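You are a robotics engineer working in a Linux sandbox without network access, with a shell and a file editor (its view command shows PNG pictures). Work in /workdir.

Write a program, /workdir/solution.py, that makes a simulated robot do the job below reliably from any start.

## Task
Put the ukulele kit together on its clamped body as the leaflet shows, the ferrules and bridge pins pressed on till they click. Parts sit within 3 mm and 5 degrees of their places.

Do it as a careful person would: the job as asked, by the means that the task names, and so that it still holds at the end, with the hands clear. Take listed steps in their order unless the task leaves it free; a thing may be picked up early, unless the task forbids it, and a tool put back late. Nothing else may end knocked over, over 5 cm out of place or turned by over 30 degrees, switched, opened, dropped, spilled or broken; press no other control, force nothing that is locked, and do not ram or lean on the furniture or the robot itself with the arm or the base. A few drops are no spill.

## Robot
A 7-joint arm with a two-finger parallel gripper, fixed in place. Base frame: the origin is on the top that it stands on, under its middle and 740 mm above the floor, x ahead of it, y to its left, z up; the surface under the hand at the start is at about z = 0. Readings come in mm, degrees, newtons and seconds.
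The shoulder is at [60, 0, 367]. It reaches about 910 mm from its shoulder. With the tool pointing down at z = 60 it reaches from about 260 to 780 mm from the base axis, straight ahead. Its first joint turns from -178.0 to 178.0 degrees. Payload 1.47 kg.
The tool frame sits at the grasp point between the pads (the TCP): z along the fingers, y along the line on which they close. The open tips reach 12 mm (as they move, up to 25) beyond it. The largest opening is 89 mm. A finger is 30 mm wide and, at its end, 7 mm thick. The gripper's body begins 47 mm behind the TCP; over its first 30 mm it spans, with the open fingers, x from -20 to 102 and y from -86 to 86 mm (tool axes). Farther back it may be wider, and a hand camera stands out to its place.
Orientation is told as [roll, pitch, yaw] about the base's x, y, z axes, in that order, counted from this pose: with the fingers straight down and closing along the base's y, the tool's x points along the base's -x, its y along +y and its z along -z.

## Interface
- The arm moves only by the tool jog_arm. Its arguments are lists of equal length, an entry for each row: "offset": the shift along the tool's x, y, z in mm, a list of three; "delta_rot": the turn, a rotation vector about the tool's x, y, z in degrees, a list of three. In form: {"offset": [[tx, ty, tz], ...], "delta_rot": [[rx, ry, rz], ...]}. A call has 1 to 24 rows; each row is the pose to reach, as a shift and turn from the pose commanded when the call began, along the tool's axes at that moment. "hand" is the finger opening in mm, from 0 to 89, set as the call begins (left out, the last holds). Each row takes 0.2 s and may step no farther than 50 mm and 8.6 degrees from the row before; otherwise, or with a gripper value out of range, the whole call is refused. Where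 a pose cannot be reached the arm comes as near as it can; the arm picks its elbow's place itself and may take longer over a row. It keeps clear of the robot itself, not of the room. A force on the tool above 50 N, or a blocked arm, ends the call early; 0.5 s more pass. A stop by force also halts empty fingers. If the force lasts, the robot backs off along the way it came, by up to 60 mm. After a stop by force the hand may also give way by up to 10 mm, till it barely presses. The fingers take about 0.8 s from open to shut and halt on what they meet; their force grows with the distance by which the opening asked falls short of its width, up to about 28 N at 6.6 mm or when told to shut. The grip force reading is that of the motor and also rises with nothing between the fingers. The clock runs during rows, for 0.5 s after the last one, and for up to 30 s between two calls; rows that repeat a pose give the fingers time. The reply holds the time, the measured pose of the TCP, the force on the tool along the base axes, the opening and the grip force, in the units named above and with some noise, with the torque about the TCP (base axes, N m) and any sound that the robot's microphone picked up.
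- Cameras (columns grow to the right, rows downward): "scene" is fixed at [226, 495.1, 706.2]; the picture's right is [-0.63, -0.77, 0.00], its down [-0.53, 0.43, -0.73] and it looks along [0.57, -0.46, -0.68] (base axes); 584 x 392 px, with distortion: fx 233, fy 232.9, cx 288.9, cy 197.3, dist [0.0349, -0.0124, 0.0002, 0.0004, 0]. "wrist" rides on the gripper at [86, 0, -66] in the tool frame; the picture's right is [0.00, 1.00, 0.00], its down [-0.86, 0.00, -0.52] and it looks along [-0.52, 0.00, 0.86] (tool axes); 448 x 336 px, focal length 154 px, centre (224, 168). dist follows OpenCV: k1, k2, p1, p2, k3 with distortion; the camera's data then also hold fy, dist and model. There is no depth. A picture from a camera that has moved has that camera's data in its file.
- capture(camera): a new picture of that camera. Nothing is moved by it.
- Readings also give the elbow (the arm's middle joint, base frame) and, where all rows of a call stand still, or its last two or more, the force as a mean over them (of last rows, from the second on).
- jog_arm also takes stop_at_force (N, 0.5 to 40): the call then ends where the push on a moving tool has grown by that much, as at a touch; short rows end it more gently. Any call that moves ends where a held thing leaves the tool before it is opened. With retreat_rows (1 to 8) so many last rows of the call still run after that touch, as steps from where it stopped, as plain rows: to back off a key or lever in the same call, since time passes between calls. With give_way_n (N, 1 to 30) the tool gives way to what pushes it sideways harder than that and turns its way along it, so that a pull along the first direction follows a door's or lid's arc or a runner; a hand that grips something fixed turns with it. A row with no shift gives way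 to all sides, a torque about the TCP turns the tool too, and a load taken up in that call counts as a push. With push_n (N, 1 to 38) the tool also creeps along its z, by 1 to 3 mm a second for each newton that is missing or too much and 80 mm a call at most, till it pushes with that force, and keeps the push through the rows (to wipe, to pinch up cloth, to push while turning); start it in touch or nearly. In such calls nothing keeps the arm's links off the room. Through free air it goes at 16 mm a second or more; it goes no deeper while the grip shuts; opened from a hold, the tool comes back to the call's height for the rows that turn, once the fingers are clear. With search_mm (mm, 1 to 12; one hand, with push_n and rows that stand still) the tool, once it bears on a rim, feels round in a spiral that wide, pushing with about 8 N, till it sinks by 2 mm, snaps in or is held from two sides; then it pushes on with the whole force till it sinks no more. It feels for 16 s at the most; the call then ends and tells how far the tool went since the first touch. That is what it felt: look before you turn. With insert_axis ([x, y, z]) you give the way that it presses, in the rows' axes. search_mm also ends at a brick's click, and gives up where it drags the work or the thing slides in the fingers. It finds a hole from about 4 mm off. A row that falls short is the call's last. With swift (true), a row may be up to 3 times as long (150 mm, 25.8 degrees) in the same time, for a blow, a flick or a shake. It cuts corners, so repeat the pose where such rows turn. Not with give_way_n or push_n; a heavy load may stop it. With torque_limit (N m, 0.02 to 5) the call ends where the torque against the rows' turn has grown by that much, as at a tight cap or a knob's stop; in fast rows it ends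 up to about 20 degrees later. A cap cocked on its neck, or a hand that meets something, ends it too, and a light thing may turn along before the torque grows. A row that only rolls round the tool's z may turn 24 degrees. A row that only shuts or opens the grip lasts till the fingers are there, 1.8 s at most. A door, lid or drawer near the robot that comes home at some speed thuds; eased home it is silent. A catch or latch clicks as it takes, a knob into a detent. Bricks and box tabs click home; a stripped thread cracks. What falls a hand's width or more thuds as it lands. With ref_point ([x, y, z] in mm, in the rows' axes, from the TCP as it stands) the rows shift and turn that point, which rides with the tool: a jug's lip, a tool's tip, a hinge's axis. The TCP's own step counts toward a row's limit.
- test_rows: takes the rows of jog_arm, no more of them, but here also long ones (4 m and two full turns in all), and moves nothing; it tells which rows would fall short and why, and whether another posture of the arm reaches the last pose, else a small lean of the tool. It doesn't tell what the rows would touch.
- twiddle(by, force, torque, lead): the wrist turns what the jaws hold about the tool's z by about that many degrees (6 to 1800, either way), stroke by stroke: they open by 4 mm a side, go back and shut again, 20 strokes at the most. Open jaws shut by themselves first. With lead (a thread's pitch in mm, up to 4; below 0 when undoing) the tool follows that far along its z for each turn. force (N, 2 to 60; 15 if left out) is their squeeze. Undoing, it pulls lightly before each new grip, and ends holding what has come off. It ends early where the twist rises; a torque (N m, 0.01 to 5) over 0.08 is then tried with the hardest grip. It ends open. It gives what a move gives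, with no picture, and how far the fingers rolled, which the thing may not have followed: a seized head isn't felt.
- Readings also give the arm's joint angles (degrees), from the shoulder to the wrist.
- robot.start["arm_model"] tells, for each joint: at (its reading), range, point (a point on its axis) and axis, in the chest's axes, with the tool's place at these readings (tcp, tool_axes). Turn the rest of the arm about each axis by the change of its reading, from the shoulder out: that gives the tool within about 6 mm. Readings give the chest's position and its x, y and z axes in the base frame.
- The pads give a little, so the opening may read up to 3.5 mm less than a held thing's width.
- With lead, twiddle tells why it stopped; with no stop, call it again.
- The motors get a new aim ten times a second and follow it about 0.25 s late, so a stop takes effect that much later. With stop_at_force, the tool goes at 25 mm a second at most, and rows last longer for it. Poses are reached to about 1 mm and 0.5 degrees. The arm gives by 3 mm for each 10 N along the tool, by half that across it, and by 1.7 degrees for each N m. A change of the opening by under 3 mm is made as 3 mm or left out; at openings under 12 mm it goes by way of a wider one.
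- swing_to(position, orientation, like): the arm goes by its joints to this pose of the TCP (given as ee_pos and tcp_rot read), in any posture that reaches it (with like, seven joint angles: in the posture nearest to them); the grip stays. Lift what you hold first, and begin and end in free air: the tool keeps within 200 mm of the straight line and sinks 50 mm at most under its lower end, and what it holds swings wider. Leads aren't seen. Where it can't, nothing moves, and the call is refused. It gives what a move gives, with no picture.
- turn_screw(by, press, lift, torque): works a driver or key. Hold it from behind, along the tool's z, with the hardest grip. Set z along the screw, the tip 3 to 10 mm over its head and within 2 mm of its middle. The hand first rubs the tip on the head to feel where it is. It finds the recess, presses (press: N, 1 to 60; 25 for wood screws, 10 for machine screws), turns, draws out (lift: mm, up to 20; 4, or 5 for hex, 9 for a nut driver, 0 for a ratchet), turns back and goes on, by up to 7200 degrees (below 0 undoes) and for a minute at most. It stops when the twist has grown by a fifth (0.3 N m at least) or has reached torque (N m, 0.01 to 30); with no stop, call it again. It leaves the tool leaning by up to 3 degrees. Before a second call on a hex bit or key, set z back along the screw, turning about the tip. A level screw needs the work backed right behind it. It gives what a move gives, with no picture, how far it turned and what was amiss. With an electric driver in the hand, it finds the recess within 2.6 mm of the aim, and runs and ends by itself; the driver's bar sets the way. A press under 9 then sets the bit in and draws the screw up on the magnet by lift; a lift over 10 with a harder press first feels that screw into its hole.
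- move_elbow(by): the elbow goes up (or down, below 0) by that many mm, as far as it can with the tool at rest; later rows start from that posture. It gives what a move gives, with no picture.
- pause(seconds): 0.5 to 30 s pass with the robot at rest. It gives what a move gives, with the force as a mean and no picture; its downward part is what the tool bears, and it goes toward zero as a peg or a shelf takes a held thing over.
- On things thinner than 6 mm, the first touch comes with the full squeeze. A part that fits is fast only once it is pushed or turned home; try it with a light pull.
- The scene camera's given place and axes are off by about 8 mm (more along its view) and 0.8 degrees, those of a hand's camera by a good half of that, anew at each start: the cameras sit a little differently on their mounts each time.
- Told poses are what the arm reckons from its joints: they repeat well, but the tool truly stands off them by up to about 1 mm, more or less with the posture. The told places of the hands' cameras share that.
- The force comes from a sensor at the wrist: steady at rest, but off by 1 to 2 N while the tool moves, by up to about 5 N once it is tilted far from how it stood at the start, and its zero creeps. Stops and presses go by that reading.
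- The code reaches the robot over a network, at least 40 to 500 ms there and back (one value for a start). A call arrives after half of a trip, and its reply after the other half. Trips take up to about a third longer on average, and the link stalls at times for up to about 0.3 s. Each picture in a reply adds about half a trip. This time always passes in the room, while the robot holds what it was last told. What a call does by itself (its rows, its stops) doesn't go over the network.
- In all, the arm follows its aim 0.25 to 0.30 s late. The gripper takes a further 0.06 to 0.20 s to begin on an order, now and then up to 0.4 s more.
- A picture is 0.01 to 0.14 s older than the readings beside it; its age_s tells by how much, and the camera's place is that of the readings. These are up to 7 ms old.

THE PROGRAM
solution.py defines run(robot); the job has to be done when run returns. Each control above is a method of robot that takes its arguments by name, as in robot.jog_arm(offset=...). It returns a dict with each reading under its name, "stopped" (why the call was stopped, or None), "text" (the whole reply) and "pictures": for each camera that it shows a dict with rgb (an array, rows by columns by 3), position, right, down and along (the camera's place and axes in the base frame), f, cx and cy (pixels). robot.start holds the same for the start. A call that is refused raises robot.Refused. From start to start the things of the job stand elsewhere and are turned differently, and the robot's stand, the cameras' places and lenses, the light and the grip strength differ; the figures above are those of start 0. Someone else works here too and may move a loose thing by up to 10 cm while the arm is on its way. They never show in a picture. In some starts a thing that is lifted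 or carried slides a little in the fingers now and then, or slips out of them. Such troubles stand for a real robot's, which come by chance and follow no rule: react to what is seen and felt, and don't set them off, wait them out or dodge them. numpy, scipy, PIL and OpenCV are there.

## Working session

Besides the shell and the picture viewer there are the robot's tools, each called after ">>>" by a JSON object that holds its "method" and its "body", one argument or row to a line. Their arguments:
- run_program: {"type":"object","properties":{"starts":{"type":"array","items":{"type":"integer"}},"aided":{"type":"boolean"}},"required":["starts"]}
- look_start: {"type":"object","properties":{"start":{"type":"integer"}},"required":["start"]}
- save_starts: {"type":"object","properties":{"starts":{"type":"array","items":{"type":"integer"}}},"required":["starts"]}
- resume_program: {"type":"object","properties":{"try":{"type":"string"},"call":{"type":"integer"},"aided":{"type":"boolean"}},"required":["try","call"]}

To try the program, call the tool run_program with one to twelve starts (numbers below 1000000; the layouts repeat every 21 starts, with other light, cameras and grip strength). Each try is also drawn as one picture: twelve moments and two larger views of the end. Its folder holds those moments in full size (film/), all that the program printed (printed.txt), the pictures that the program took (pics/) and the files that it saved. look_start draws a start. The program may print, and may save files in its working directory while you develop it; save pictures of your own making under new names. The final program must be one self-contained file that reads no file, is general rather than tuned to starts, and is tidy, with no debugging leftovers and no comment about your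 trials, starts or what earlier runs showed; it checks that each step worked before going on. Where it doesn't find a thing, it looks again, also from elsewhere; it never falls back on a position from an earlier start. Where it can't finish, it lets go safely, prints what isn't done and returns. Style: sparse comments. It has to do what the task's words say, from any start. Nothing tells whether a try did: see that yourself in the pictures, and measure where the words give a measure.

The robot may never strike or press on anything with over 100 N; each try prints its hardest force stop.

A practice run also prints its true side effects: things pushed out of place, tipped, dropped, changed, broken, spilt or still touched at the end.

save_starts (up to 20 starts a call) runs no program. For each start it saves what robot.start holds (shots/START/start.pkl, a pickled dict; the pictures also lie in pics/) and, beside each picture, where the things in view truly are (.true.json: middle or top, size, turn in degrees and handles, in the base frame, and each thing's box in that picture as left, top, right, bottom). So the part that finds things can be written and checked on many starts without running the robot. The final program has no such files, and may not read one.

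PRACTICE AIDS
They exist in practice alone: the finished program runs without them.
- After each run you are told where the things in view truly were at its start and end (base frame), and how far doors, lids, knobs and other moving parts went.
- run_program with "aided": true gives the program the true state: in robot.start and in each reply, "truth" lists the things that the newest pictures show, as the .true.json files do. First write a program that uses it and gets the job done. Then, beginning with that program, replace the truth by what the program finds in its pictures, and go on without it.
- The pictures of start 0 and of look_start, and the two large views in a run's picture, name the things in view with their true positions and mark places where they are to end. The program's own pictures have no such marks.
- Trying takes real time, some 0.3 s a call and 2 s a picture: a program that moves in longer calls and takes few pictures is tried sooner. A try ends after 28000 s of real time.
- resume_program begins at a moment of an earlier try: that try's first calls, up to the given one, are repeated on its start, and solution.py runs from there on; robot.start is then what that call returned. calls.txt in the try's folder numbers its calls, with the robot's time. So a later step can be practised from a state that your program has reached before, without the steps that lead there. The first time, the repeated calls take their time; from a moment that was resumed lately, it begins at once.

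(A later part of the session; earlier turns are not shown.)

```bash
cd /workdir; cat src/p1_base.py src/p2_kit.py src/p2b_steps.py
```

```text
"""Assembles the soprano ukulele kit in the leaflet's order.

Lengths are in mm and angles in degrees. A pose is a 4 x 4 matrix. Every part has its origin on its
top face. The body's origin is the middle of the sound hole, with x towards the tail.
"""
import contextlib
import functools
import itertools
import math
from collections import defaultdict, namedtuple

import cv2
import numpy as np
from scipy.interpolate import CubicSpline
from scipy.ndimage import gaussian_filter1d, map_coordinates
from scipy.spatial.transform import Rotation

X, Y, Z = np.eye(3)


class Trouble(Exception):
    """A step cannot go on as planned."""


class Dropped(Trouble):
    """The held part has left the fingers."""


class Moved(Trouble):
    """A thing is not where it was believed to be."""


class Missing(Trouble):
    """A search has found nothing."""


class Unreachable(Trouble):
    """The arm finds no way to a pose."""


# ---------------------------------------------------------------- poses

def at(x=0.0, y=0.0, z=0.0, yaw=0.0):
    pose = turn(Z * yaw)
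    pose[:3, 3] = x, y, z
    return pose


def turn(rotvec):
    pose = np.eye(4)
    pose[:3, :3] = cv2.Rodrigues(np.radians(np.asarray(rotvec, float)))[0]
    return pose


def twist(six):
    return at(*six[:3]) @ turn(six[3:6])


def inv(pose):
    out = np.eye(4)
    out[:3, :3] = pose[:3, :3].T
    out[:3, 3] = -pose[:3, 3] @ pose[:3, :3]
    return out


def apply(pose, points):
    return np.asarray(points, float) @ pose[:3, :3].T + pose[:3, 3]


def rotvec_of(pose):
    return Rotation.from_matrix(pose[:3, :3]).as_rotvec(degrees=True)


def yaw_of(pose):
    return np.degrees(np.arctan2(pose[1, 0] - pose[0, 1], pose[0, 0] + pose[1, 1]))


def tilt_of(pose):
    return np.degrees(np.arccos(np.clip(pose[2, 2], -1, 1)))


def levelled(pose):
    return at(*pose[:3, 3], yaw_of(pose))


def level_about(pose, point):
    return at(*apply(pose, point), yaw_of(pose)) @ at(*-np.array(point, float))


def gap(a, b):
    """Distance and angle between two poses."""
    step = inv(a) @ b
    return np.linalg.norm(step[:3, 3]), np.linalg.norm(rotvec_of(step))


def wrap(angle):
    return (angle + 180) % 360 - 180


def unit(v):
    return v / np.maximum(np.linalg.norm(v, axis=-1, keepdims=True), 1e-9)


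def distinct(points, apart):
    """The points without those that lie near an earlier one."""
    out = []
    for point in points:
        if all(np.linalg.norm(point - other) > apart for other in out):
            out.append(point)
    return out


def ramp(value, low, high):
    return np.clip((value - low) / (high - low), 0, 1)


Box = namedtuple("Box", "pose half")


def box(x, y, z, pose=np.eye(4)):
    spans = np.array([x, y, z], float)
    return Box(pose @ at(*spans.mean(1)), np.abs(spans[:, 1] - spans[:, 0]) / 2)


def moved(pose, boxes):
    return [Box(pose @ b.pose, b.half) for b in boxes]


def grown(boxes, margin):
    return [Box(b.pose, b.half + margin) for b in boxes]


def box_distance(boxes, points):
    """Signed distance from each point to the nearest box."""
    nearest = np.full(len(points), np.inf)
    for b in boxes:
        out = np.abs((points - b.pose[:3, 3]) @ b.pose[:3, :3]) - b.half
        nearest = np.minimum(nearest, np.linalg.norm(np.maximum(out, 0), axis=1) + np.minimum(out.max(1), 0))
    return nearest


def hidden_by(boxes, eye, points):
    hidden = np.zeros(len(points), bool)
    for b in boxes:
        start = apply(inv(b.pose), eye)
        way = apply(inv(b.pose), points) - start + 1e-9
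        near, far = (-b.half - start) / way, (b.half - start) / way
        enter, leave = np.minimum(near, far).max(1), np.maximum(near, far).min(1)
        hidden |= (enter < leave) & (enter < 1) & (leave > 0)
    return hidden


# ---------------------------------------------------------------- the gripper

DOWN = turn(Y * 180)


def tip_depth(opening):
    """How far the fingertips reach beyond the TCP."""
    return np.interp(opening, [0, 8, 20, 30, 40, 60, 75, 89], [24.7, 25.2, 25.5, 25.2, 24.3, 21.0, 17.2, 12.3])


def hand_boxes(opening):
    tip, half = tip_depth(opening), opening / 2
    boxes = [box((-21, 21), (-52, 52), (-77, -47))]
    for side in (1, -1):
        boxes += [box((-15, 15), (side * half, side * (half + 7)), (tip - 22, tip)),
                  box((-15, 15), (side * half, side * (half + 14)), (tip - 40, tip - 22)),
                  box((-15, 15), (side * half, side * (half + 27)), (tip - 50, tip - 40)),
                  box((-13, 13), (side * half, side * (half + 38)), (tip - 80, tip - 50))]
    return boxes


# ---------------------------------------------------------------- edge models of the kit

EITHER, DARKER, LIGHTER = 0, 1, -1
# An edge sample lies between a face and a wall. It shows where just one of them is turned to the
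# camera; a rim shows whenever its face does. A radius makes it the flank of a cylinder.
EDGE = np.dtype([("point", float, 3), ("along", float, 3), ("face", float, 3), ("wall", float, 3),
                 ("beyond", int), ("rim", bool), ("radius", float)])


def edges(point, along, wall, face=Z, beyond=EITHER, rim=False, radius=0.0):
    out = np.zeros(len(point), EDGE)
    for name, value in zip(EDGE.names, (point, along, face, wall, beyond, rim, radius)):
        out[name] = value
    return out


def join(*groups):
    return np.concatenate(groups)


def mirrored(*groups):
    half = join(*groups)
    other = half.copy()
    for name in ("point", "along", "face", "wall"):
        other[name][:, 1] *= -1
    return join(half, other)


def placed(pose, group):
    out = group.copy()
    out["point"] = apply(pose, group["point"])
    for name in ("along", "face", "wall"):
        out[name] = group[name] @ pose[:3, :3].T
    return out


def line(a, b, step):
    a, b = np.array(a, float), np.array(b, float)
    length = np.linalg.norm(b - a)
    end = min(0.3, 1.5 / length)
    return a + np.outer(np.linspace(end, 1 - end, max(2, int(length / step))), b - a)


def path(corners, z=0.0, step=3.0, **kind):
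    """Level edges with the part on their left."""
    out = []
    for a, b in zip(corners, corners[1:]):
        along = unit(np.array([b[0] - a[0], b[1] - a[1], 0.0]))
        out.append(edges(line((*a, z), (*b, z), step), along, np.cross(along, Z), **kind))
    return join(*out)


def oblong(x0, x1, half):
    return [(x0, -half), (x1, -half), (x1, half), (x0, half), (x0, -half)]


def disc(radius, count=24):
    angle = np.linspace(0, 2 * np.pi, count + 1)
    return radius * np.c_[np.cos(angle), np.sin(angle)]


def ring(x, y, z, radius, count, inward=False, **kind):
    out = np.c_[disc(1, count)[:-1], np.zeros(count)]
    return edges(out * radius + (x, y, z), np.cross(Z, out), -out if inward else out, **kind)


def hole(x, y, z, radius, count=12):
    return ring(x, y, z, radius, count, inward=True, beyond=DARKER, rim=True)


def flanks(x, y, heights, radius, **kind):
    points = [(x, y, z) for z in heights]
    return join(*(edges(points, Z, X, radius=side * radius, **kind) for side in (1, -1)))


def peg(x, y, heights, radius, count=12, **kind):
    low, high = heights
    return join(ring(x, y, high, radius, count, **kind), ring(x, y, low, radius, count, face=-Z, **kind),
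                flanks(x, y, np.linspace(low, high, 6)[1:-1], radius, **kind))


def lathe(profile, count=16):
    """The outline of a turned part; its (radius, z) profile runs from the top down."""
    profile = np.array(profile, float)
    normals = unit(np.diff(profile, axis=0))[:, ::-1] * (-1, 1)
    out = np.c_[disc(1, count)[:-1], np.zeros(count)]
    groups = [edges(out * r + Z * z, np.cross(Z, out), out * b[0] + Z * b[1], face=out * a[0] + Z * a[1])
              for (r, z), a, b in zip(profile[1:-1], normals, normals[1:])]
    for a, b, normal in zip(profile, profile[1:], normals):
        if normal[0] > 0.95:
            groups += [flanks(0, 0, [z], r) for r, z in np.linspace(a, b, int((a[1] - b[1]) / 1.5) + 2)[1:-1]]
    return join(*groups)


def block(half_x, half_y, height, step, **kind):
    corners = oblong(-half_x, half_x, half_y)
    uprights = [edges(line((x, y, 0), (x, y, -height), step), Z, np.sign(y) * Y, face=np.sign(x) * X, **kind)
                for x, y in corners[:4]]
    return join(path(corners, 0, step, **kind), path(corners, -height, step, face=-Z, **kind), *uprights)


def body_outline():
    """Half of the soundboard's outline, from the tail to the mortise."""
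    angles = [0, 8, 16, 25, 33, 41, 50, 60, 72, 85, 100, 115, 128, 138, 146, 153, 160, 167, 174, 180]
    radii = [117.4, 118.2, 119.9, 121.8, 121.5, 118.1, 110.0, 97.7, 79.8, 64.0, 55.6, 56.9, 68.3, 91.9,
             109.1, 117.2, 120.0, 120.1, 119.4, 118.9]
    angle = np.arange(0.5, 174, 1.5)
    radius = CubicSpline(angles, radii, bc_type="clamped")(angle)
    return np.c_[47 + radius * np.cos(np.radians(angle)), radius * np.sin(np.radians(angle))]


def both_sides(half):
    return np.r_[half, np.array(half)[::-1] * (1, -1)]


def body_edges():
    points = np.pad(body_outline(), ((0, 0), (0, 1)))
    along = unit(np.gradient(points, axis=0))
    return mirrored(edges(points, along, np.cross(along, Z), beyond=DARKER, rim=True))


def stud(x, y, heights):
    return box((x - 2.5, x + 2.5), (y - 2.5, y + 2.5), heights)


def body_boxes():
    corners = body_outline()[np.r_[0:115:7, 115]]
    boxes = [box((-71, 163), (-18, 18), (-66, 0)), box((-62, 155), (-49, 49), (-66, 0)),
             box((68, 140), (-66, 66), (-66, 0)), *(stud(107.1, y, (0, 6)) for y in (34, -34))]
    for side, (a, b) in itertools.product((1, -1), zip(corners, corners[1:])):
        frame = at(a[0], side * a[1], 0, side * np.degrees(np.arctan2(*(b - a)[::-1])))
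        boxes.append(box((0, np.linalg.norm(b - a)), (-side, side * 30), (-66, 0), frame))
    return boxes


# ---------------------------------------------------------------- the parts

# The pads meet the part at x, y and reach depth below its top. The camera is on the side of yaw, and the
# pads' middle lies aside of the part in that direction. A lean tips the camera up. If leans are
# given, the part is taken at the first; at a second it is let go, so that it tips over.
Grip = namedtuple("Grip", "x y depth yaw width aside cost leans", defaults=(0, 0, None))
# outline is the footprint for the coarse search and lies_at the height of the origin in the kit.
# The part is the same again after a turn of symmetry. Spare grips only serve to move it to a better place.
Part = namedtuple("Part", "name edges outline tone lies_at boxes symmetry grips spare", defaults=(360, (), ()))
ALL_ROUND = range(0, 360, 30)


def both_ways(x, y, depth, yaw, width, cost=0):
    return [Grip(x, y, depth, yaw + half, width, 0, cost) for half in (0, 180)]


MORTISE = mirrored(path([(-72.5, 7.42), (-55.02, 11.46), (-55.02, 0)], step=2, beyond=DARKER, rim=True))
SOUND_HOLE = hole(0, 0, 0, 22.9, 40)
BODY_DOWELS = join(*(flanks(107.1, y, np.arange(1, 6, 0.7), 2.5) for y in (34, -34)))
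BODY = Part("body", join(body_edges(), MORTISE, SOUND_HOLE), both_sides(body_outline()), "spruce", 65.7, body_boxes())
JIG = [box((-70, 177), (-91, 91), (-66, -56.7)), box((-375, -70), (-40, 40), (-66, -56.7)),
       box((8, 42), (-87, 87), (-66, -35)), box((-372, -350), (-32, 32), (-66, -18))]

POSTS = [(x, y) for x in (-263.6, -221.5) for y in (17.1, -17.1)]
NECK_DOWELS = (-26.3, -126.3)
HEAD_TOP, POST_TOP = -7.0, 8.2
HEAD_HALF = [(-185, 19), (-197.3, 28), (-287.5, 31), (-296.5, 23), (-296.5, 0)]
HEAD = join(mirrored(path(HEAD_HALF, HEAD_TOP, 2.5)),
            *(ring(x, y, POST_TOP, 2.25, 10, beyond=DARKER, rim=True) for x, y in POSTS))
SHAFT = join(mirrored(path([(0, 21.5), (-178, 17.4)])),
             *(peg(x, 0, (0, 3), 2.45, 16, beyond=DARKER) for x in NECK_DOWELS))
HEEL = mirrored(path([(17, 0), (17, 11), (0, 7), (0, 21.5)], step=2))
NECK = Part("neck", join(HEAD, SHAFT, HEEL), both_sides([(17, 11), (0, 7), (0, 21.5), (-178, 17.4)] + HEAD_HALF),
            "mahogany", 46.1,
            [box((0, 17), (-11, 11), (-40, 0)), box((-30, 0), (-21, 21), (-40, 0)),
             box((-185, -30), (-19, 19), (-20, 0)), box((-297, -185), (-30, 30), (-20, HEAD_TOP)),
             *(box((x - 3, x + 14), (y * 1.7, y * 3), (-30, -11)) for x, y in POSTS),
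             *(stud(x, y, (HEAD_TOP, POST_TOP)) for x, y in POSTS), *(stud(x, 0, (0, 3)) for x in NECK_DOWELS)],
            360, [Grip(-105, 0, 12, 0, 38.7), Grip(-105, 0, 12, 180, 38.7, cost=6)])

BOARD_CORNERS = [(-104.5, -17.5), (104.5, -22.4), (104.5, 22.4), (-104.5, 17.5), (-104.5, -17.5)]
BOARD_HOLES = join(hole(-58.6, 0, 0, 2.65, 16), hole(41.4, 0, 0, 2.65, 16))
FRETS = join(*(path([(x + 0.7 * side, -15 * side), (x + 0.7 * side, 15 * side)], 0.9, 6, beyond=DARKER, rim=True)
               for x in 240.5 - 345 * 2 ** (-np.arange(1, 16) / 12) for side in (1, -1)))
FRETBOARD = Part("fretboard", join(path(BOARD_CORNERS), BOARD_HOLES, FRETS), BOARD_CORNERS, "rosewood", 16.6,
                 [box((-104, 104), (-21, 21), (-4.5, 0))], 360, both_ways(-8.6, 0, 4.7, 0, 40),
                 both_ways(-55, 0, 4.7, 0, 37.5) + both_ways(55, 0, 4.7, 0, 42.5))

PIN_HOLES = [(7.0, y) for y in (21, 7, -7, -21)]
SLOT = path(oblong(-9.35, -5.6, 27.5)[::-1], step=2.5, beyond=DARKER, rim=True)
BRIDGE = Part("bridge", join(path(oblong(-15, 15, 42)), hole(0, 34, 0, 2.77), hole(0, -34, 0, 2.77), SLOT,
                             *(hole(x, y, 0, 2.2, 10) for x, y in PIN_HOLES)),
              oblong(-15, 15, 42), "rosewood", 9.0, [box((-15, 15), (-42, 42), (-9, 0))],
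              360, both_ways(0, 0, 7.5, 90, 29.5) + both_ways(0, 0, 7.5, 0, 84, 3),
              both_ways(0, 36, 8, 90, 29.5) + both_ways(0, -36, 8, 90, 29.5))

ROSETTE = Part("rosette", join(ring(0, 0, 0, 26.85, 60), ring(0, 0, -5, 26.85, 60, face=-Z)), disc(27), "maple",
               11.6, [box((-25, 25), (-10, 10), (-11.6, 0), at(yaw=yaw)) for yaw in range(0, 180, 45)],
               30, both_ways(0, 0, 5.2, 0, 53.8))

NUT = Part("nut", block(2.95, 17.45, 10.2, 1.5), oblong(-2.95, 2.95, 17.45), "bone", 10.2,
           [box((-3, 3), (-17.5, 17.5), (-10.2, 0))], 180, both_ways(0, 0, 5.2, 90, 5.9),
           both_ways(0, 12, 6, 90, 5.9) + both_ways(0, 0, 6, 0, 34.9))
SADDLE = Part("saddle", block(1.5, 26.9, 12, 1.5), oblong(-1.5, 1.5, 26.9), "bone", 12.0,
              [box((-1.5, 1.5), (-27, 27), (-12, 0))], 180,
              [Grip(0, 0, 6.3, 0, 53.8, -7), Grip(0, 0, 6.3, 180, 53.8, 7), *both_ways(0, 0, 6.3, 0, 53.8, 2)],
              both_ways(0, 0, 7, 90, 3) + both_ways(0, 23, 6, 90, 3))
FERRULE_SHELL = join(lathe([(0, 0), (5.3, 0), (5.95, -1.2), (5.95, -7.5)], 20), lathe([(6.8, -8), (6.8, -9), (0, -9)], 20))
FERRULE = Part("ferrule", join(FERRULE_SHELL, hole(0, 0, 0, 3, 16)), disc(6.3), "brass", 9.0,
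               [box((-6.2, 6.2), (-6.2, 6.2), (-9, 0))], 15, [Grip(0, 0, 6.8, yaw, 13.2) for yaw in ALL_ROUND])
PIN = Part("bridge pin", join(lathe([(0, 0), (2.9, 0), (4, -1.5), (4, -9)]), hole(0, 0, 0, 1.5, 8),
                              lathe([(2, -13), (2, -17.3), (1.4, -18.3), (0, -18.3)])),
           disc(4.15), "bone", 18.5, [box((-4, 4), (-4, 4), (-9.5, 0)), box((-1.5, 1.5), (-1.5, 1.5), (-18.5, -9.5))],
           15, [Grip(0, 0, 7, 90, 8.3, -8), Grip(0, 0, 7, 270, 8.3, 8)])

INSET = path(oblong(46, 108, 36), 3.3, beyond=LIGHTER)
HOLDER = Part("parts holder", join(path(oblong(-114, 114, 42)), INSET), oblong(-114, 114, 42), "beech", 13.0,
              [box((-114, 114), (-42, 42), (-13, 0)), box((46, 108), (-36, 36), (0, 3.3))])
IN_HOLDER = {"ferrule": [at(x, y, 9.1) for x in (-18, 18) for y in (20, -20)],
             "bridge pin": [at(x, y, 10.3) for x in (-58, -94) for y in (20, -20)],
             "nut": [at(58, 0, 10.2)], "saddle": [at(96, 0, 12)]}
# The neck and the fretboard lie on rests, which stay behind.
RESTS = {"neck": [box((-305, 22), (-25, 25), (-46, -40)), box((-305, -255), (-25, 25), (-40, -18))],
         "fretboard": [box((-75, 75), (-16, 16), (-16.6, -4.6))]}


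def middle_of(part):
    return np.r_[(np.min(part.outline, 0) + np.max(part.outline, 0)) / 2, 0]


def length_of(part):
    return np.ptp(part.outline, axis=0).max()


def depth_of(part):
    return max(np.abs(b.pose[2, :3]) @ b.half - b.pose[2, 3] for b in part.boxes)


def side_lie(part):
    """The upright part's frame as seen from the fallen one's, whose x runs from its top to its foot."""
    return at(-depth_of(part) / 2, 0, -np.max(part.outline, 0)[0]) @ turn(Y * -90)


def fallen(part, grips):
    thickness, width = np.ptp(part.outline, axis=0)
    height, boxes = depth_of(part), moved(side_lie(part), part.boxes)
    spare = (both_ways(boxes[0].pose[0, 3], 0, thickness - 0.4, 0, width)
             + both_ways(0, 0, thickness - 0.4, 90, height, 1))
    return Part(part.name, placed(side_lie(part), part.edges), oblong(-height / 2, height / 2, width / 2), part.tone,
                thickness, boxes, 180 if part.symmetry == 180 else 360, grips, spare)


def corner_grips(x, depth, width):
    return [Grip(x, 0, depth, 0, width, 15, cost, (lean,)) for cost, lean in ((-8, 52), (-5, 46), (-2, 40))]


FALLEN = {lie.name: lie for lie in (
    fallen(FERRULE._replace(edges=FERRULE_SHELL),
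           [Grip(0, 0, 11.8, 180, 13.2, -3, 0, (-16, 34)), Grip(0, 0, 11.8, 0, 13.2, 5, 1, (20, -30))]),
    fallen(PIN, [Grip(-6, 0, 7.9, 180, 8.3, 11.75)]),
    fallen(NUT, corner_grips(-2.6, 5.7, 34.9)),
    fallen(SADDLE, corner_grips(-3, 2.9, 53.8)))}
# A fallen pin swings upright about this point between the pads, while its shank bears on the body's side.
PIN_PIVOT, PIN_CONTACT = np.array([-6.25, 0, -4.15]), np.array([15, 0, 1])


def inverted(part, grips):
    over = at(z=-depth_of(part)) @ turn(X * 180)
    return part._replace(edges=placed(over, part.edges), boxes=moved(over, part.boxes), grips=grips,
                         spare=[grips[0]._replace(aside=0, leans=None)])


UPSIDE_DOWN = {lie.name: lie for lie in (
    inverted(FERRULE._replace(edges=join(FERRULE_SHELL, ring(0, 0, -9, 3, 16, inward=True, face=-Z, beyond=DARKER, rim=True))),
             [Grip(0, 0, 8.3, 0, 13.2, -6, 0, (-28, 38))]),
    inverted(PIN, [Grip(0, 0, 16, 0, 8.3, 8, 0, (0, 40))]))}


def any_grips(part):
    """Grips that will do to move the part to a better place."""
    plain = [] if part is FALLEN.get(part.name) else [grip for grip in part.grips if not grip.leans]
    return [grip._replace(aside=aside, cost=grip.cost + abs(aside) / 10)
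            for grip in [*plain[:2 if part.symmetry < 30 else None], *part.spare] for aside in (0, 11, -11)]


def body_rims():
    """Frames on the soundboard's edge where it bulges most, with x pointing outwards."""
    points = body_outline()
    along = np.gradient(points, axis=0)
    rims = [(*points[k], np.degrees(np.arctan2(-along[k, 0], along[k, 1]))) for k in np.r_[2:43:4, 90:103:4]]
    return [at(x, side * y, 0, side * yaw) for x, y, yaw in rims for side in (1, -1)]


def tool_for(grip, lean=0.0):
    """The tool's pose in the part's frame, and how far the pads' lower corner lies below the pinch."""
    tool = at(yaw=grip.yaw + 180) @ turn(Y * lean) @ DOWN
    tip = tip_depth(grip.width)
    along = -grip.aside if grip.aside else -np.clip(0.8 * lean, -10, 10)
    tool[:3, 3] = np.array([grip.x, grip.y, 0]) - apply(tool, (along, 0, tip))
    overhang = -apply(tool, [(15, 0, tip), (-15, 0, tip)])[:, 2].min()
    return at(z=overhang - grip.depth) @ tool, overhang


# ---------------------------------------------------------------- the leaflet's steps

# The seat is told in the frame of the base, where the socket's edges show it. The part meets the base
# at entry above the seat, and is in once it is below loose. peek is the tool's shift that bares the
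# socket, and rim the one that puts the part beside it. With presses the fingertips push it home.
Step = namedtuple("Step", "name part base seat socket entry loose peek rim presses clicks", defaults=(False,))


def leaflet():
    steps = [Step("neck", NECK, "body", at(-72.6), BODY.edges, 40, 6, (40, 55), None, both_ways(-4, 0, 0, 0, 0))]
    for k, (x, y) in enumerate(POSTS):
        steps.append(Step(f"ferrule {k + 1}", FERRULE, "neck", at(x, y, HEAD_TOP + 9), HEAD, POST_TOP - HEAD_TOP, 7,
                          (-60, 0), (0, 5), [Grip(0, 0, 0, yaw, 9) for yaw in ALL_ROUND], True))
    steps += [
        Step("fretboard", FRETBOARD, "neck", at(-67.7, 0, 4.5), NECK.edges, 4, 2, (0, 50), None,
             both_ways(-8.6, 0, -1.2, 0, 0)),
        Step("nut", NUT, "fretboard", at(-107.7, 0, 5.7), FRETBOARD.edges, 4.5, 2, (-60, 0), (0, 5),
             both_ways(0, 0, 0, 90, 0)),
        Step("rosette", ROSETTE, "body", at(0, 0, 5), BODY.edges, 6.6, 3, (-70, 0), (0, 5), both_ways(0, 0, 0, 0, 0)),
        Step("bridge", BRIDGE, "body", at(107.1, 0, 9), join(BODY.edges, BODY_DOWELS), 8, 3, (0, 40), None,
             both_ways(0, 0, 0, 90, 0))]
    for k, (x, y) in enumerate(PIN_HOLES):
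        steps.append(Step(f"bridge pin {k + 1}", PIN, "bridge", at(x, y, 9.5), BRIDGE.edges, 9, 7.3, (-60, 0), (0, 5),
                          [grip._replace(depth=0, width=0) for grip in PIN.grips], True))
    steps.append(Step("saddle", SADDLE, "bridge", at(-7.47, 0, 6.5), BRIDGE.edges, 5.5, 3, (-60, 0), (6, 0),
                      both_ways(-2, 0, 0, 90, 0)))
    return steps
```

```bash
cd /workdir; cat src/p6_job.py
```

```text
# ---------------------------------------------------------------- the job

LEANS = range(-44, 53, 4)
TRIAL_SHIFTS = [(0, 0), (-1.1, 0), (1.1, 0), (0, 1.1), (0, -1.1), (0, 0), (-2.2, 0), (2.2, 0), (-1.3, 1.5), (1.3, -1.5)]
ATTEMPTS, LIFT = 6, 20
Choice = namedtuple("Choice", "cost grip tool spin way")


def sideways(tool, x, y, z=0.0):
    """The tool pose shifted level along its own x and y, and up."""
    along_y = unit(tool[:3, 1] * (1, 1, 0))
    return at(*(x * np.cross(Z, along_y) + y * along_y + z * Z)) @ tool


def opening_for(grip):
    return min(89.0, max(grip.width + 10, 14))


def tools_for(grips):
    """(cost, grip, tool pose in the part's frame) for each way to apply the grips. A shallow bite slips off."""
    options = []
    for grip in grips:
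        for lean in grip.leans[:1] if grip.leans else LEANS:
            tool, overhang = tool_for(grip, lean)
            if overhang <= (0.6 * grip.depth if grip.depth > 0 else 2.5):
                shallow = np.clip(overhang + 3.8 - grip.depth, 0, overhang) * (grip.depth > 0)
                options.append((grip.cost + abs(lean) / 6 + 2 * shallow, grip, tool))
    return options


class Job(Bench):
    def __init__(self, robot):
        super().__init__(robot)
        self.held = self.pinch = None
        self.missed, self.barred = [], []

    def seat(self, step):
        return self.pose_of(step.base) @ step.seat

    # ------------------------------------------------------------ taking a part

    def choose(self, name, grips, seat=None, planned=()):
        """The way to take the part that best suits where it lies and, if given, its seat."""
        (part, pose), options = self.thing(name), []
        for cost, grip, tool in tools_for(grips):
            placing = 0 if seat is None else strain(seat @ tool)
            for spin in range(0, 360, part.symmetry):
                pick = pose @ at(yaw=spin) @ tool
                total = cost + placing + strain(pick) + 0.5 * (spin == part.symmetry == 180)
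                if total < np.inf and all(gap(pick, other)[0] > 12 or gap(pick, other)[1] > 6 for other in self.barred):
                    roll = abs(polar(pick)[3] - (180 if seat is None else polar(seat @ tool)[3]))
                    again = sum(gap(pick, other)[0] < 15 and abs(pick[:3, 1] @ other[:3, 1]) > 0.8 for other in self.missed)
                    total += min(strain(sideways(pick, -60, 0, 30)), 2) / 4 + roll / 400 + 2 * again
                    options.append((total, grip, tool, spin))
        boxes, best = self.obstacles(name) + list(planned), Choice(np.inf, None, None, 0, Z)
        for total, grip, tool, spin in sorted(options, key=lambda option: option[0]):
            if total >= best.cost:
                break
            hand, pick = hand_cloud(opening_for(grip)), pose @ at(yaw=spin) @ tool
            slanted = name not in self.stock and pick[2, 2] > -0.87
            for way in [Z] + [pick[:3, 2] / pick[2, 2]] * int(slanted):
                ends = [at(*3 * way) @ pick, at(*LIFT * way) @ pick] + ([] if seat is None else [at(z=3) @ seat @ tool])
                if all(clearance(boxes, hand, end) > 1.2 for end in ends):
                    room = min(clearance(boxes, hand[hand[:, 2] < -25], end) for end in ends)
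                    cost = total + 12 * ramp(room, 12, 3)
                    if room > 3 and cost < best.cost and self.arm.can_reach([pick, ends[1]], opening_for(grip)):
                        best = Choice(cost, grip, tool, spin, way)
        if best.grip: note("choose", round(best[0], 2), tuple(best.grip), best.spin, polar(pose @ at(yaw=best.spin) @ best.tool).round(), seat is None or polar(seat @ best.tool).round(), "" if best.way is Z else "slant")  #DEV
        return best

    def peek(self, hover, x, y):
        """A picture from beside the hover pose."""
        shifts = itertools.product((1, 0.6, 0.3), (8, 40, 80), (1, -1) if y else (1,))
        options = [(k / 2, sideways(hover, x * share, y * side, rise)) for k, (share, rise, side) in enumerate(shifts)]
        return [self.arm.look()] if self.visit(options, 6) else []

    def sight(self, name, grip, tool, way):
        """Hovers over the part and measures it from close by."""
        anchor, views = HOLDER.name if name in self.stock else name, []
        for _ in range(3):
            part, pose = self.thing(name)
            hover, pinch = at(*(grip.depth + 14) * way) @ pose @ tool, apply(pose, (grip.x, grip.y, 0))
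            if not views:
                eye = apply(hover, self.arm.mount[:3, 3]) - pinch
                views = self.peek(hover, -np.hypot(*eye[:2]) * (0.4 if length_of(part) > 150 else 0.9), 0)
            try:
                self.travel(hover)
            except Unreachable:
                self.barred.append(pose @ tool)
                raise
            views.append(self.arm.look())
            model, before = self.where[anchor]
            fit = measure(model, self.screened(views, anchor), before, (4,) + FINE, apply(inv(before), pinch))
            note("source", fit.share, views[-1].contrast(model.edges, fit.pose, model.tone), fit.count, delta(before, fit.pose), fit.pose[:3, 3]); keep(name + "_src", views, source=fit.pose, item=pose)  #DEV
            stray = model.name in FALLEN
            if (fit.share < 0.4 or views[-1].contrast(model.edges, fit.pose, model.tone) < 0.1 if stray else
                    fit.share < 0.6 or support(model.edges, views[-1:], fit.pose) < 0.5):
                self.blanks.append(pinch)
                raise Moved(f"the {anchor} is not where it was")
            spin = wrap(yaw_of(before) - yaw_of(fit.pose)) if model.symmetry < 30 else 0
            if model is ROSETTE:
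                spin = carving_angle(views[0], fit.pose)
            self.where[anchor] = model, fit.pose @ at(yaw=spin)
            if gap(self.pose_of(name), pose)[0] < 4:
                break
        pose = self.pose_of(name)
        if name in self.stock:
            spread = (0.5, 0.5, 0.1, 0.1, 0.1, 0.01 if part.symmetry < 180 else 0.5)
            fit = refine(part.edges, self.screened(views, name), pose, spread)
            note("item", fit.share, fit.count, support(part.edges, views[-1:], fit.pose), delta(pose, fit.pose))  #DEV
            if fit.share < 0.5 or support(part.edges, views[-1:], fit.pose) < 0.4:
                self.forget(name, pose[:3, 3])
                raise Trouble(f"the {name} is not in the holder")
            pose = levelled(fit.pose)
        return pose

    def pick(self, name, choice):
        """Takes the part and lifts it."""
        arm, (_, grip, tool, spin, way) = self.arm, choice
        if grip is None:
            raise Trouble(f"the {name} cannot be reached")
        known = self.stock if name in self.stock else self.where
        part, place = known[name]
        known[name] = part, place @ at(yaw=spin)
        arm.fingers(opening_for(grip))
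        pose = self.sight(name, grip, tool, way)
        arm.settle(at(*(grip.depth + 5) * way) @ pose @ tool, within=0.5, hop=6)
        arm.nudge(pose @ tool, 2, stop_at_force=7)
        note("at", delta(pose @ tool, arm.pose), arm.force)  #DEV
        if gap(arm.pose, pose @ tool)[0] > 2.2:
            self.missed.append(pose @ tool)
            raise Moved(f"the fingers met something on the way to the {name}")
        if part is FALLEN.get(part.name) and depth_of(part) - grip.depth < 1 and arm.touch(4, 2):
            note("floor", self.tip_level() + depth_of(part) - pose[2, 3], arm.force)  #DEV
            pose = at(*pose[:2, 3], self.tip_level() + depth_of(part), yaw_of(pose))
        arm.fingers(0)
        note("closed", arm.width, arm.reading["gripper_force"], arm.force)  #DEV
        if abs(arm.width - grip.width) > 2.5:
            self.missed.append(pose @ tool)
            self.blanks.append(apply(pose, (grip.x, grip.y, 0)))
            raise Moved(f"the fingers did not get hold of the {name}")
        held = inv(arm.pose) @ pose
        held[1, 3] -= apply(held, (grip.x, grip.y, 0))[1]
        self.forget(name, pose[:3, 3])
        self.pinch = apply(held, (grip.x, grip.y, -grip.depth / 2))
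        self.hold(part, held)
        arm.grasp = arm.width
        arm.shift(LIFT * way, 3)

    def hold(self, part, held):
        self.held, self.load = held, moved(held, part.boxes)

    def release(self):
        self.arm.grasp, self.held, self.load = None, None, []
        self.arm.fingers(min(89, max(self.arm.width + 8, 14)))
        self.arm.shift((0, 0, 18), 5)

    def put_down(self, name, part, lean=None):
        """Sets the held part on a free piece of the table. With a lean it is let go tilted, and tips over."""
        arm, boxes, points, options = self.arm, self.obstacles(), self.points(), []
        spots = apply(self.body, [(x, y, -60) for x in range(-480, 401, 30) for y in range(-180, 151, 30)])
        dx, dy, _ = (spots - SHOULDER).T
        costs = (120 / np.clip(box_distance(boxes, spots), 1, 120) + np.abs(np.hypot(dx, dy) - 480) / 120
                 + 2 * ramp(np.abs(np.degrees(np.arctan2(dy, dx))), 50, 80)
                 + np.linalg.norm(spots - arm.pose[:3, 3], axis=1) / 600)
        attitude = inv(self.held) if lean is None else turn(Y * lean) @ DOWN @ at(*-self.pinch)
        regrips = [self.held @ tool_for(grip)[0] for grip in part.grips[:2] if lean is None]
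        for k, yaw in itertools.product(np.argsort(costs)[:30], ALL_ROUND):
            tool = at(*spots[k], yaw) @ attitude
            tool[2, 3] += 14 - apply(tool, points)[:, 2].min()
            if box_distance(boxes, apply(tool, [-170 * Z, -247 * Z])).min() > 90:
                options.append((costs[k] + sum(min(strain(tool @ regrip), 2) for regrip in regrips), tool))
        if not self.visit(options, 10):
            raise Trouble(f"there is no room to set the {name} down")
        arm.shift((0, 0, -6), 3, stop_at_force=4)
        arm.touch(18)
        arm.shift((0, 0, 0.5))
        pose = arm.pose @ self.held
        note("put down", polar(arm.pose).round(), pose[:3, 3])  #DEV
        self.trail[name].append(apply(pose, middle_of(part)))
        self.release()

    def stand_on_rim(self, name, part):
        """Stands the held part at the soundboard's edge, where the leaning fingers have room below it."""
        arm = self.arm
        self.hold(part, self.held @ side_lie(part))
        below = depth_of(part) + apply(inv(self.held), (-15, 0, tip_depth(arm.width)))[2]
        inset = below / np.tan(np.radians(tilt_of(self.held @ DOWN))) - np.max(part.outline, 0)[0] - 1.5
        places = self.body @ np.array(body_rims()) @ at(-inset, 0, depth_of(part))
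        hovers = [self.above(place, 22) for place in places]
        others, points = self.obstacles("body"), self.points()
        if not self.visit([(strain(at(z=-22) @ hover), hover) for hover in hovers
                           if clearance(others, points, at(z=-22) @ hover) > 5], 3):
            raise Trouble(f"there is no room to stand the {name} up")
        arm.settle(at(z=-18) @ arm.aim, self.held[:3, 3], 0.4)
        keep("fold1" + part.name, [arm.look()], held=self.held)  #DEV
        arm.touch(9, 2)
        pose = levelled(arm.pose @ self.held)
        note("stand", inset, polar(arm.pose).round(), pose[2, 3] - places[0][2, 3], arm.force)  #DEV
        self.release()
        self.where[name] = part, at(*pose[:2, 3], places[0][2, 3], yaw_of(pose))

    def swing_path(self, lean):
        """The tool's poses, in the frame of the soundboard's edge, that turn the held pin upright."""
        stages = [(angle, lean) for angle in np.arange(lean, 90.1, 7.5)]
        stages += [(90, less) for less in np.arange(lean - 7.5, -0.1, -7.5)]
        grasp = inv(self.held @ at(*PIN_PIVOT))
        path = [at(yaw=180) @ at(*-apply(turn(Y * angle), PIN_CONTACT) - 6 * Z) @ turn(Y * lean) @ grasp
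                for angle, lean in stages]
        return path + [at(-1) @ path[-1]]

    def swing_upright(self):
        """Bears the held pin against the side of the clamped body, so that it turns between the pads."""
        arm, pivot = self.arm, self.held @ at(*PIN_PIVOT)
        others, points = self.obstacles("body"), self.points()
        for lean in (45, 37.5, 30):
            path = self.swing_path(lean)
            hover = at(2.5, 0, 14) @ path[0]
            rims = [(max(strain(rim @ pose) for pose in path[::3]), rim) for rim in self.body @ np.array(body_rims())]
            if self.visit([(cost, rim @ hover) for cost, rim in rims if cost < np.inf
                           and all(clearance(others, points, rim @ pose) > 5 for pose in path[::3])], 3):
                break
        else:
            raise Trouble("there is no room to turn the pin upright")
        rim = arm.aim @ inv(hover)
        arm.settle(rim @ hover, hop=5)
        arm.nudge(rim @ at(2.5) @ path[0], 2)
        note("fold", lean, polar(arm.pose).round(), arm.reading["joint angles"], arm.force, rim[:3, 0])  #DEV
        arm.force_along([rim @ pose for pose in path])
        self.hold(PIN, pivot @ turn(Y * 90) @ at(*-PIN_PIVOT) @ side_lie(PIN))
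        self.pinch = pivot[:3, 3]
        arm.line(rim @ at(5) @ path[-1], 2)
        arm.shift((0, 0, 22), 4)
        arm.shift(-9 * rim[:3, 0])

    def stands_in_hand(self, step):
        """Whether the swung pin has come upright. If so, reckons its yaw so that the hand has room at its seat."""
        before = self.held
        if self.in_hand(step.part, self.arm.look(), np.arange(-90, 26, 5)) < 0.55 or gap(before, self.held)[1] > 28:
            return False
        boxes, hand, options = self.obstacles(), hand_cloud(self.arm.width + 8), []
        for yaw in range(0, 360, 15):
            tool = at(z=3) @ self.seat(step) @ inv(self.held @ at(yaw=yaw))
            options.append((strain(tool) + 3 * ramp(clearance(boxes, hand, tool), 2.5, 0), yaw))
        self.hold(step.part, self.held @ at(yaw=min(options)[1]))
        return True

    def find(self, step):
        self.arm.fingers(89)
        if step.name in self.stock:
            self.find_large(HOLDER)
        elif step.part.name in FALLEN:
            self.find_small(step.name, step.part)
        else:
            self.find_large(step.part)

    def fetch(self, step, search):
        """Gets the part into the hand, held as its seat needs it."""
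        name, part = step.name, step.part
        search = search or name not in self.stock or HOLDER.name not in self.where
        for count in range(7):
            if search:
                self.find(step)
            lie, search = self.thing(name)[0], True
            choice = self.choose(name, lie.grips, self.seat(step) if lie is part else None)
            if choice.cost > (1e3 if count else 8):
                spare = self.choose(name, any_grips(lie))
                if spare.cost + 4 < choice.cost:
                    self.pick(name, spare)
                    self.put_down(name, lie)
                    continue
            self.pick(name, choice)
            if lie is part:
                return
            if part is NUT or part is SADDLE:
                self.stand_on_rim(name, part)
                search = False
            elif choice.grip.leans:
                self.put_down(name, lie, choice.grip.leans[1])
            else:
                self.swing_upright()
                if self.stands_in_hand(step):
                    return
                self.put_down(name, part)
        raise Trouble(f"the {name} could not be taken the right way up")

    # ------------------------------------------------------------ putting it in

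    def sight_frame(self):
        """A frame at the pinch, with z along the camera's line of sight and y along the pads' travel."""
        sight = self.pinch - self.arm.mount[:3, 3]
        return at(*self.pinch) @ turn(Y * np.degrees(np.arctan2(sight[0], sight[2])))

    def in_hand(self, part, view, swings=()):
        """Measures how the part has slid along the pads. A small one shows that only across the line of sight."""
        frame, length, swung = self.sight_frame(), length_of(part), len(swings) > 0
        group, start, view.blockers = placed(inv(frame) @ self.held, part.edges), view.tool @ frame, view.hand
        spread = ((0.8, 0.3, 0.02, 0.3, 4 if swung else 0.7, 0.3) if length < 60 else
                  (0.5, 0.5, 0.5, 0.6, 0.7, 0.6) if length < 150 else (0.6, 0.5, 0.6, 0.7, 1.5, 0.7))
        fit = refine(group, [view], start, spread)
        if fit.share < 0.8 or swung:
            slides = itertools.product(np.arange(-5, 5.1, 1 if length < 150 else 1.25),
                                       (0,) if length < 60 else np.arange(-5, 5.1, 2.5),
                                       swings if swung else np.arange(-10, 10.1, 2 if length > 150 else 5) if length > 60 else (0,))
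            guesses = [(np.linalg.norm([x, z, swing / 4]), start @ at(x, 0, z) @ turn(Y * swing)) for x, z, swing in slides]
            guesses.sort(key=lambda g: g[0] / 100 - support(group, [view], g[1], 1.1))
            for _, guess in guesses[:3]:
                other = refine(group, [view], guess, spread)
                if other.share > max(fit.share + 0.08, 0.6):
                    fit = other
        note("in hand", fit.share, fit.count, delta(start, fit.pose)); keep(part.name + "_hand", [view], before=self.held, pinch=self.pinch)  #DEV
        if fit.share > max(0.45, min(support(group, [view], start) + 0.2, 0.8) * (part is PIN and not swung)):
            self.hold(part, frame @ inv(start) @ fit.pose @ inv(frame) @ self.held)
            if part is ROSETTE:
                self.hold(part, self.held @ at(yaw=carving_angle(view, view.tool @ self.held)))
        return fit.share

    def above(self, seat, height):
        return at(z=height) @ seat @ inv(self.held)

    def proud(self, seat):
        return (self.arm.pose @ self.held)[2, 3] - seat[2, 3]

    def aim_at_seat(self, step):
        """Hovers over the seat and measures it and the held part in the same picture."""
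        views = self.peek(self.above(self.seat(step), step.entry + 12), *step.peek)
        if views:
            self.in_hand(step.part, views[0])
        self.travel(self.above(self.seat(step), step.entry + 12))
        views.append(self.arm.look())
        if self.in_hand(step.part, views[-1]) < 0.45 and length_of(step.part) > 60:
            raise Trouble(f"the {step.name} has shifted too far in the fingers")
        base, spread, pivot = self.pose_of(step.base), (1.5, 1.5, 0.7, 0.1, 0.1, 0.3), step.seat[:3, 3]
        fit = refine(step.socket, self.screened(views, step.base), base, spread, pivot=pivot)
        if fit.share < 0.72:
            fit = max([fit] + [refine(step.socket, views, base @ at(x, y), spread, pivot=pivot) for x, y in disc(2.5, 6)[1:]],
                      key=lambda other: other.share)
        note("socket", fit.share, fit.count, fit.doubt[:3], delta(base @ step.seat, fit.pose @ step.seat)); keep(step.name + "_sock", views, held=self.held, base=fit.pose)  #DEV
        return (fit.pose if fit.share > 0.55 else base) @ step.seat

    def gauge(self, step, seat):
        """Touches the part down beside its socket, to feel the slide that the camera cannot see."""
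        arm, start = self.arm, self.above(seat, step.entry + 5)
        aside = (sideways(start, *step.rim) - start)[:3, 3]
        arm.line(at(*aside * np.sign(aside @ seat[:3, 0] + 0.01)) @ start, 4)
        if not arm.touch(11, 2.5):
            raise Trouble(f"the {step.name} is not held as it should be")
        error = self.proud(seat) - step.entry
        note("gauge", error, arm.force)  #DEV
        up, sight, noise = arm.pose[2, :3], self.sight_frame()[:3, 2], np.clip(error, -0.6, 0.8)
        self.hold(step.part, at(*-noise * up - (error - noise) * sight / (up @ sight)) @ self.held)
        arm.shift((0, 0, 6), 3)

    def lower(self, step, seat):
        """Lowers the part in stages, yielding to side forces; False if it does not go in."""
        arm = self.arm
        arm.wait()
        free, clicks = arm.force, arm.clicks
        left, aside, stalls = step.entry + 2.5, seat[:3, 3] - (arm.pose @ self.held)[:3, 3], 0
        for stage in range(14):
            goal = seat.copy()
            goal[:3, 3] = (arm.pose @ self.held)[:3, 3] + (*aside[:2], -min(8, left + 4))
            arm.nudge(goal @ inv(self.held), 0.8, stop_at_force=3 if step.clicks or not stage else 8)
            arm.wait()
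            if length_of(step.part) > 150:
                self.in_hand(step.part, arm.look())
            before, left = left, self.proud(seat)
            note("down", delta(seat, arm.pose @ self.held), (arm.force - free) @ seat[:3, :3])  #DEV
            stalls += before - left < 1
            if left < 1.4 or stalls == 2 or step.clicks and before - left < 6.5:
                break
            force = (arm.force - free) * (1, 1, 0)
            aside = np.clip(force / 6, -0.5, 0.5) * (np.linalg.norm(force) > 0.6)
        if step.clicks and left > 1.4:
            travel = arm.push(6 if step.part is PIN else 9, free)
            if step.part is PIN and (travel > 0.7 or self.proud(seat) < step.loose) and arm.clicks == clicks:
                arm.push(19, free)
        return self.proud(seat) < step.loose or arm.clicks > clicks

    def insert(self, step):
        arm, seat = self.arm, self.aim_at_seat(step)
        if step.rim:
            self.gauge(step, seat)
        for x, y in TRIAL_SHIFTS:
            target = sideways(self.above(seat, 0), x - 0.5 * (step.part is FERRULE), y) @ self.held
            arm.settle(self.above(target, step.entry + 2.5), self.held[:3, 3])
            note("settled", (x, y), delta(at(z=step.entry + 2.5) @ seat, arm.pose @ self.held))  #DEV
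            if self.lower(step, target):
                self.release()
                self.where[step.name] = step.part, seat
                return
            arm.shift((0, 0, step.entry + 8 - self.proud(seat)), 2)
            self.in_hand(step.part, arm.look())
        raise Trouble(f"the {step.name} would not go in")

    def press(self, step, clicks):
        """Pushes the part home with the fingertips, and checks its height."""
        arm, seat = self.arm, self.pose_of(step.name)
        arm.fingers(step.presses[0].width)
        hover = at(z=10) @ seat
        if not self.visit([(cost * 1.5, hover @ tool) for cost, _, tool in tools_for(step.presses)], 0.3):
            raise Trouble(f"the {step.name} cannot be pressed")
        arm.settle(arm.aim, (0, 0, 25), 0.35 if step.clicks else 1, 5)
        arm.wait()
        free = arm.force
        arm.touch(14)
        for force in (30, 38) if step.clicks else (6, 22):
            arm.push(force, free)
            height = self.tip_level() - seat[2, 3] + step.presses[0].depth
            note("press", force, arm.width, height)  #DEV
            if arm.clicks > clicks if step.clicks else height < 1.5:
                break
        if step.part is FERRULE:
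            arm.fingers(16)
        arm.shift((0, 0, 45), 9)
        if step.clicks and arm.clicks == clicks:
            raise Trouble(f"the {step.name} did not click")
        if not step.clicks and abs(height) > 2.2:
            raise Trouble(f"the {step.name} does not sit flush")

    def tip_level(self):
        return apply(self.arm.pose, [(x, 0, tip_depth(self.arm.width)) for x in (15, -15)])[:, 2].min()

    def in_place(self, step, views):
        """Whether the views show the part in its seat; if so, notes just where."""
        part, seat = step.part, self.seat(step)
        spread = (1, 1, 0.3, 0.1, 0.1, 0.01 if part.symmetry < 180 else 0.5)
        fit = max((refine(part.edges, self.screened(views, step.name), at(z=rise) @ seat, spread)
                   for rise in ((0, 3, 6) if part is PIN else (0,))), key=lambda other: other.share)
        spin = carving_angle(views[-1], fit.pose) if part is ROSETTE else 0
        note("in place", step.name, fit.share, fit.count, delta(seat, fit.pose), spin); keep(step.name + "_done", views, seat=seat)  #DEV
        if fit.share < 0.55:
            return False
        fits = np.hypot(*(fit.pose - seat)[:2, 3]) < 2.3 and abs(spin + wrap(yaw_of(fit.pose) - yaw_of(seat))) < 3.5
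        yaw = yaw_of(seat if part is NECK else fit.pose) + spin
        self.where[step.name] = part, seat if step.clicks and fits else at(*fit.pose[:3, 3], yaw)
        return fits

    def inspect(self, step):
        self.arm.fingers(89)
        views = self.look_round(apply(self.seat(step), middle_of(step.part)), 150 + length_of(step.part) / 3, 2)
        return bool(views) and self.in_place(step, views)

    def free_hand(self, step):
        """After a mishap: sets down what is still held, and draws the hand back."""
        arm = self.arm
        for _ in range(2):
            if arm.grasp:
                try:
                    arm.shift((0, 0, step.entry + 15), 4)
                    self.put_down(step.name, step.part)
                except Trouble as trouble:
                    note("free hand:", trouble)  #DEV
                    continue
        if arm.grasp:
            arm.touch(arm.pose[2, 3])
        if self.held is not None:
            self.trail[step.name].append(apply(arm.pose @ self.held, middle_of(step.part)))
        self.release()

    def secure(self, step, clicks):
        """Presses the seated part home and checks it."""
        if not (step.clicks and self.arm.clicks > clicks):
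            self.press(step, clicks)
        if not step.clicks:
            self.arm.wait()
            if not (self.in_place(step, [self.arm.look()]) or self.inspect(step)):
                raise Trouble(f"the {step.name} is not in its place")

    def near_seat(self, step):
        places = [self.centre_of(step.name)] if step.name in self.where else self.trail[step.name][-1:]
        return any(np.linalg.norm(place - apply(self.seat(step), middle_of(step.part))) < 50 for place in places)

    def take_out(self, step):
        self.pick(step.name, self.choose(step.name, step.part.grips))
        self.arm.shift((0, 0, step.entry), 3)
        self.put_down(step.name, step.part)

    def fit_part(self, step):
        """Fits one part. After a mishap it looks where the part is now, and goes on from there."""
        clicks, troubles, presses = self.arm.clicks, [], 0
        self.missed, self.barred, self.blanks = [], [], []
        while len(troubles) < ATTEMPTS and sum(isinstance(trouble, Missing) for trouble in troubles) < 2:
            try:
                seated = bool(troubles) and self.near_seat(step) and self.inspect(step)
                if seated and presses == 2:
                    self.take_out(step)
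                if not seated or presses == 2:
                    presses = 0
                    self.fetch(step, search=bool(troubles) and isinstance(troubles[-1], Moved))
                    self.insert(step)
                presses += 1
                return self.secure(step, clicks)
            except Trouble as trouble:
                note("TROUBLE", trouble); print(step.name, "-", trouble)  #DEV
                troubles.append(trouble)
                self.free_hand(step)
        raise troubles[-1]

    def prepare(self, steps):
        self.arm.shift((0, 0, max(0, 330 - self.arm.pose[2, 3])))
        self.find_body()
        self.calibrate()
        self.survey([NECK, FRETBOARD, BRIDGE, ROSETTE, HOLDER])
        for name, boxes in RESTS.items():
            if name in self.where:
                self.fixtures = self.fixtures + moved(self.pose_of(name), boxes)
        slots = {name: iter(poses) for name, poses in IN_HOLDER.items()}
        self.stock = {step.name: (step.part, next(slots[step.part.name])) for step in steps if step.part.name in slots}

    def make_room(self, steps):
        """Moves those large parts aside that the growing ukulele would shut in."""
        seats, planned = {"body": self.body}, []
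        for step in steps:
            name, grips = step.name, any_grips(step.part)
            later = self.choose(name, grips, planned=planned) if planned and name in self.where else None
            if later and later.cost > 15 and (now := self.choose(name, grips)).cost + 6 < later.cost:
                try:
                    self.pick(name, now)
                    self.put_down(name, step.part)
                except Trouble as trouble:
                    note("TROUBLE", trouble)  #DEV
                    self.free_hand(step)
                with contextlib.suppress(Trouble):
                    self.find(step)
            seats[name] = seats[step.base] @ step.seat
            planned += moved(seats[name], grown(step.part.boxes, 1))

    def withdraw(self):
        self.arm.fingers(89)
        self.arm.shift((0, 0, max(0, 260 - self.arm.pose[2, 3])))


def run(robot):
    job, steps, failed = Job(robot), leaflet(), []
    job.prepare(steps)
    note("=====", "room", job.arm.reading["time_s"])  #DEV
    job.make_room(steps)
    for step in steps:
        if ONLY and step.name not in ONLY: continue  #DEV
        note("=====", step.name, job.arm.reading["time_s"]); DEV.update(step=step.name, job=job)  #DEV
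        if step.base in failed:
            failed.append(step.name)
            continue
        try:
            job.fit_part(step)
        except Trouble:
            failed.append(step.name)
    job.withdraw()
    print("failed:", failed)
```

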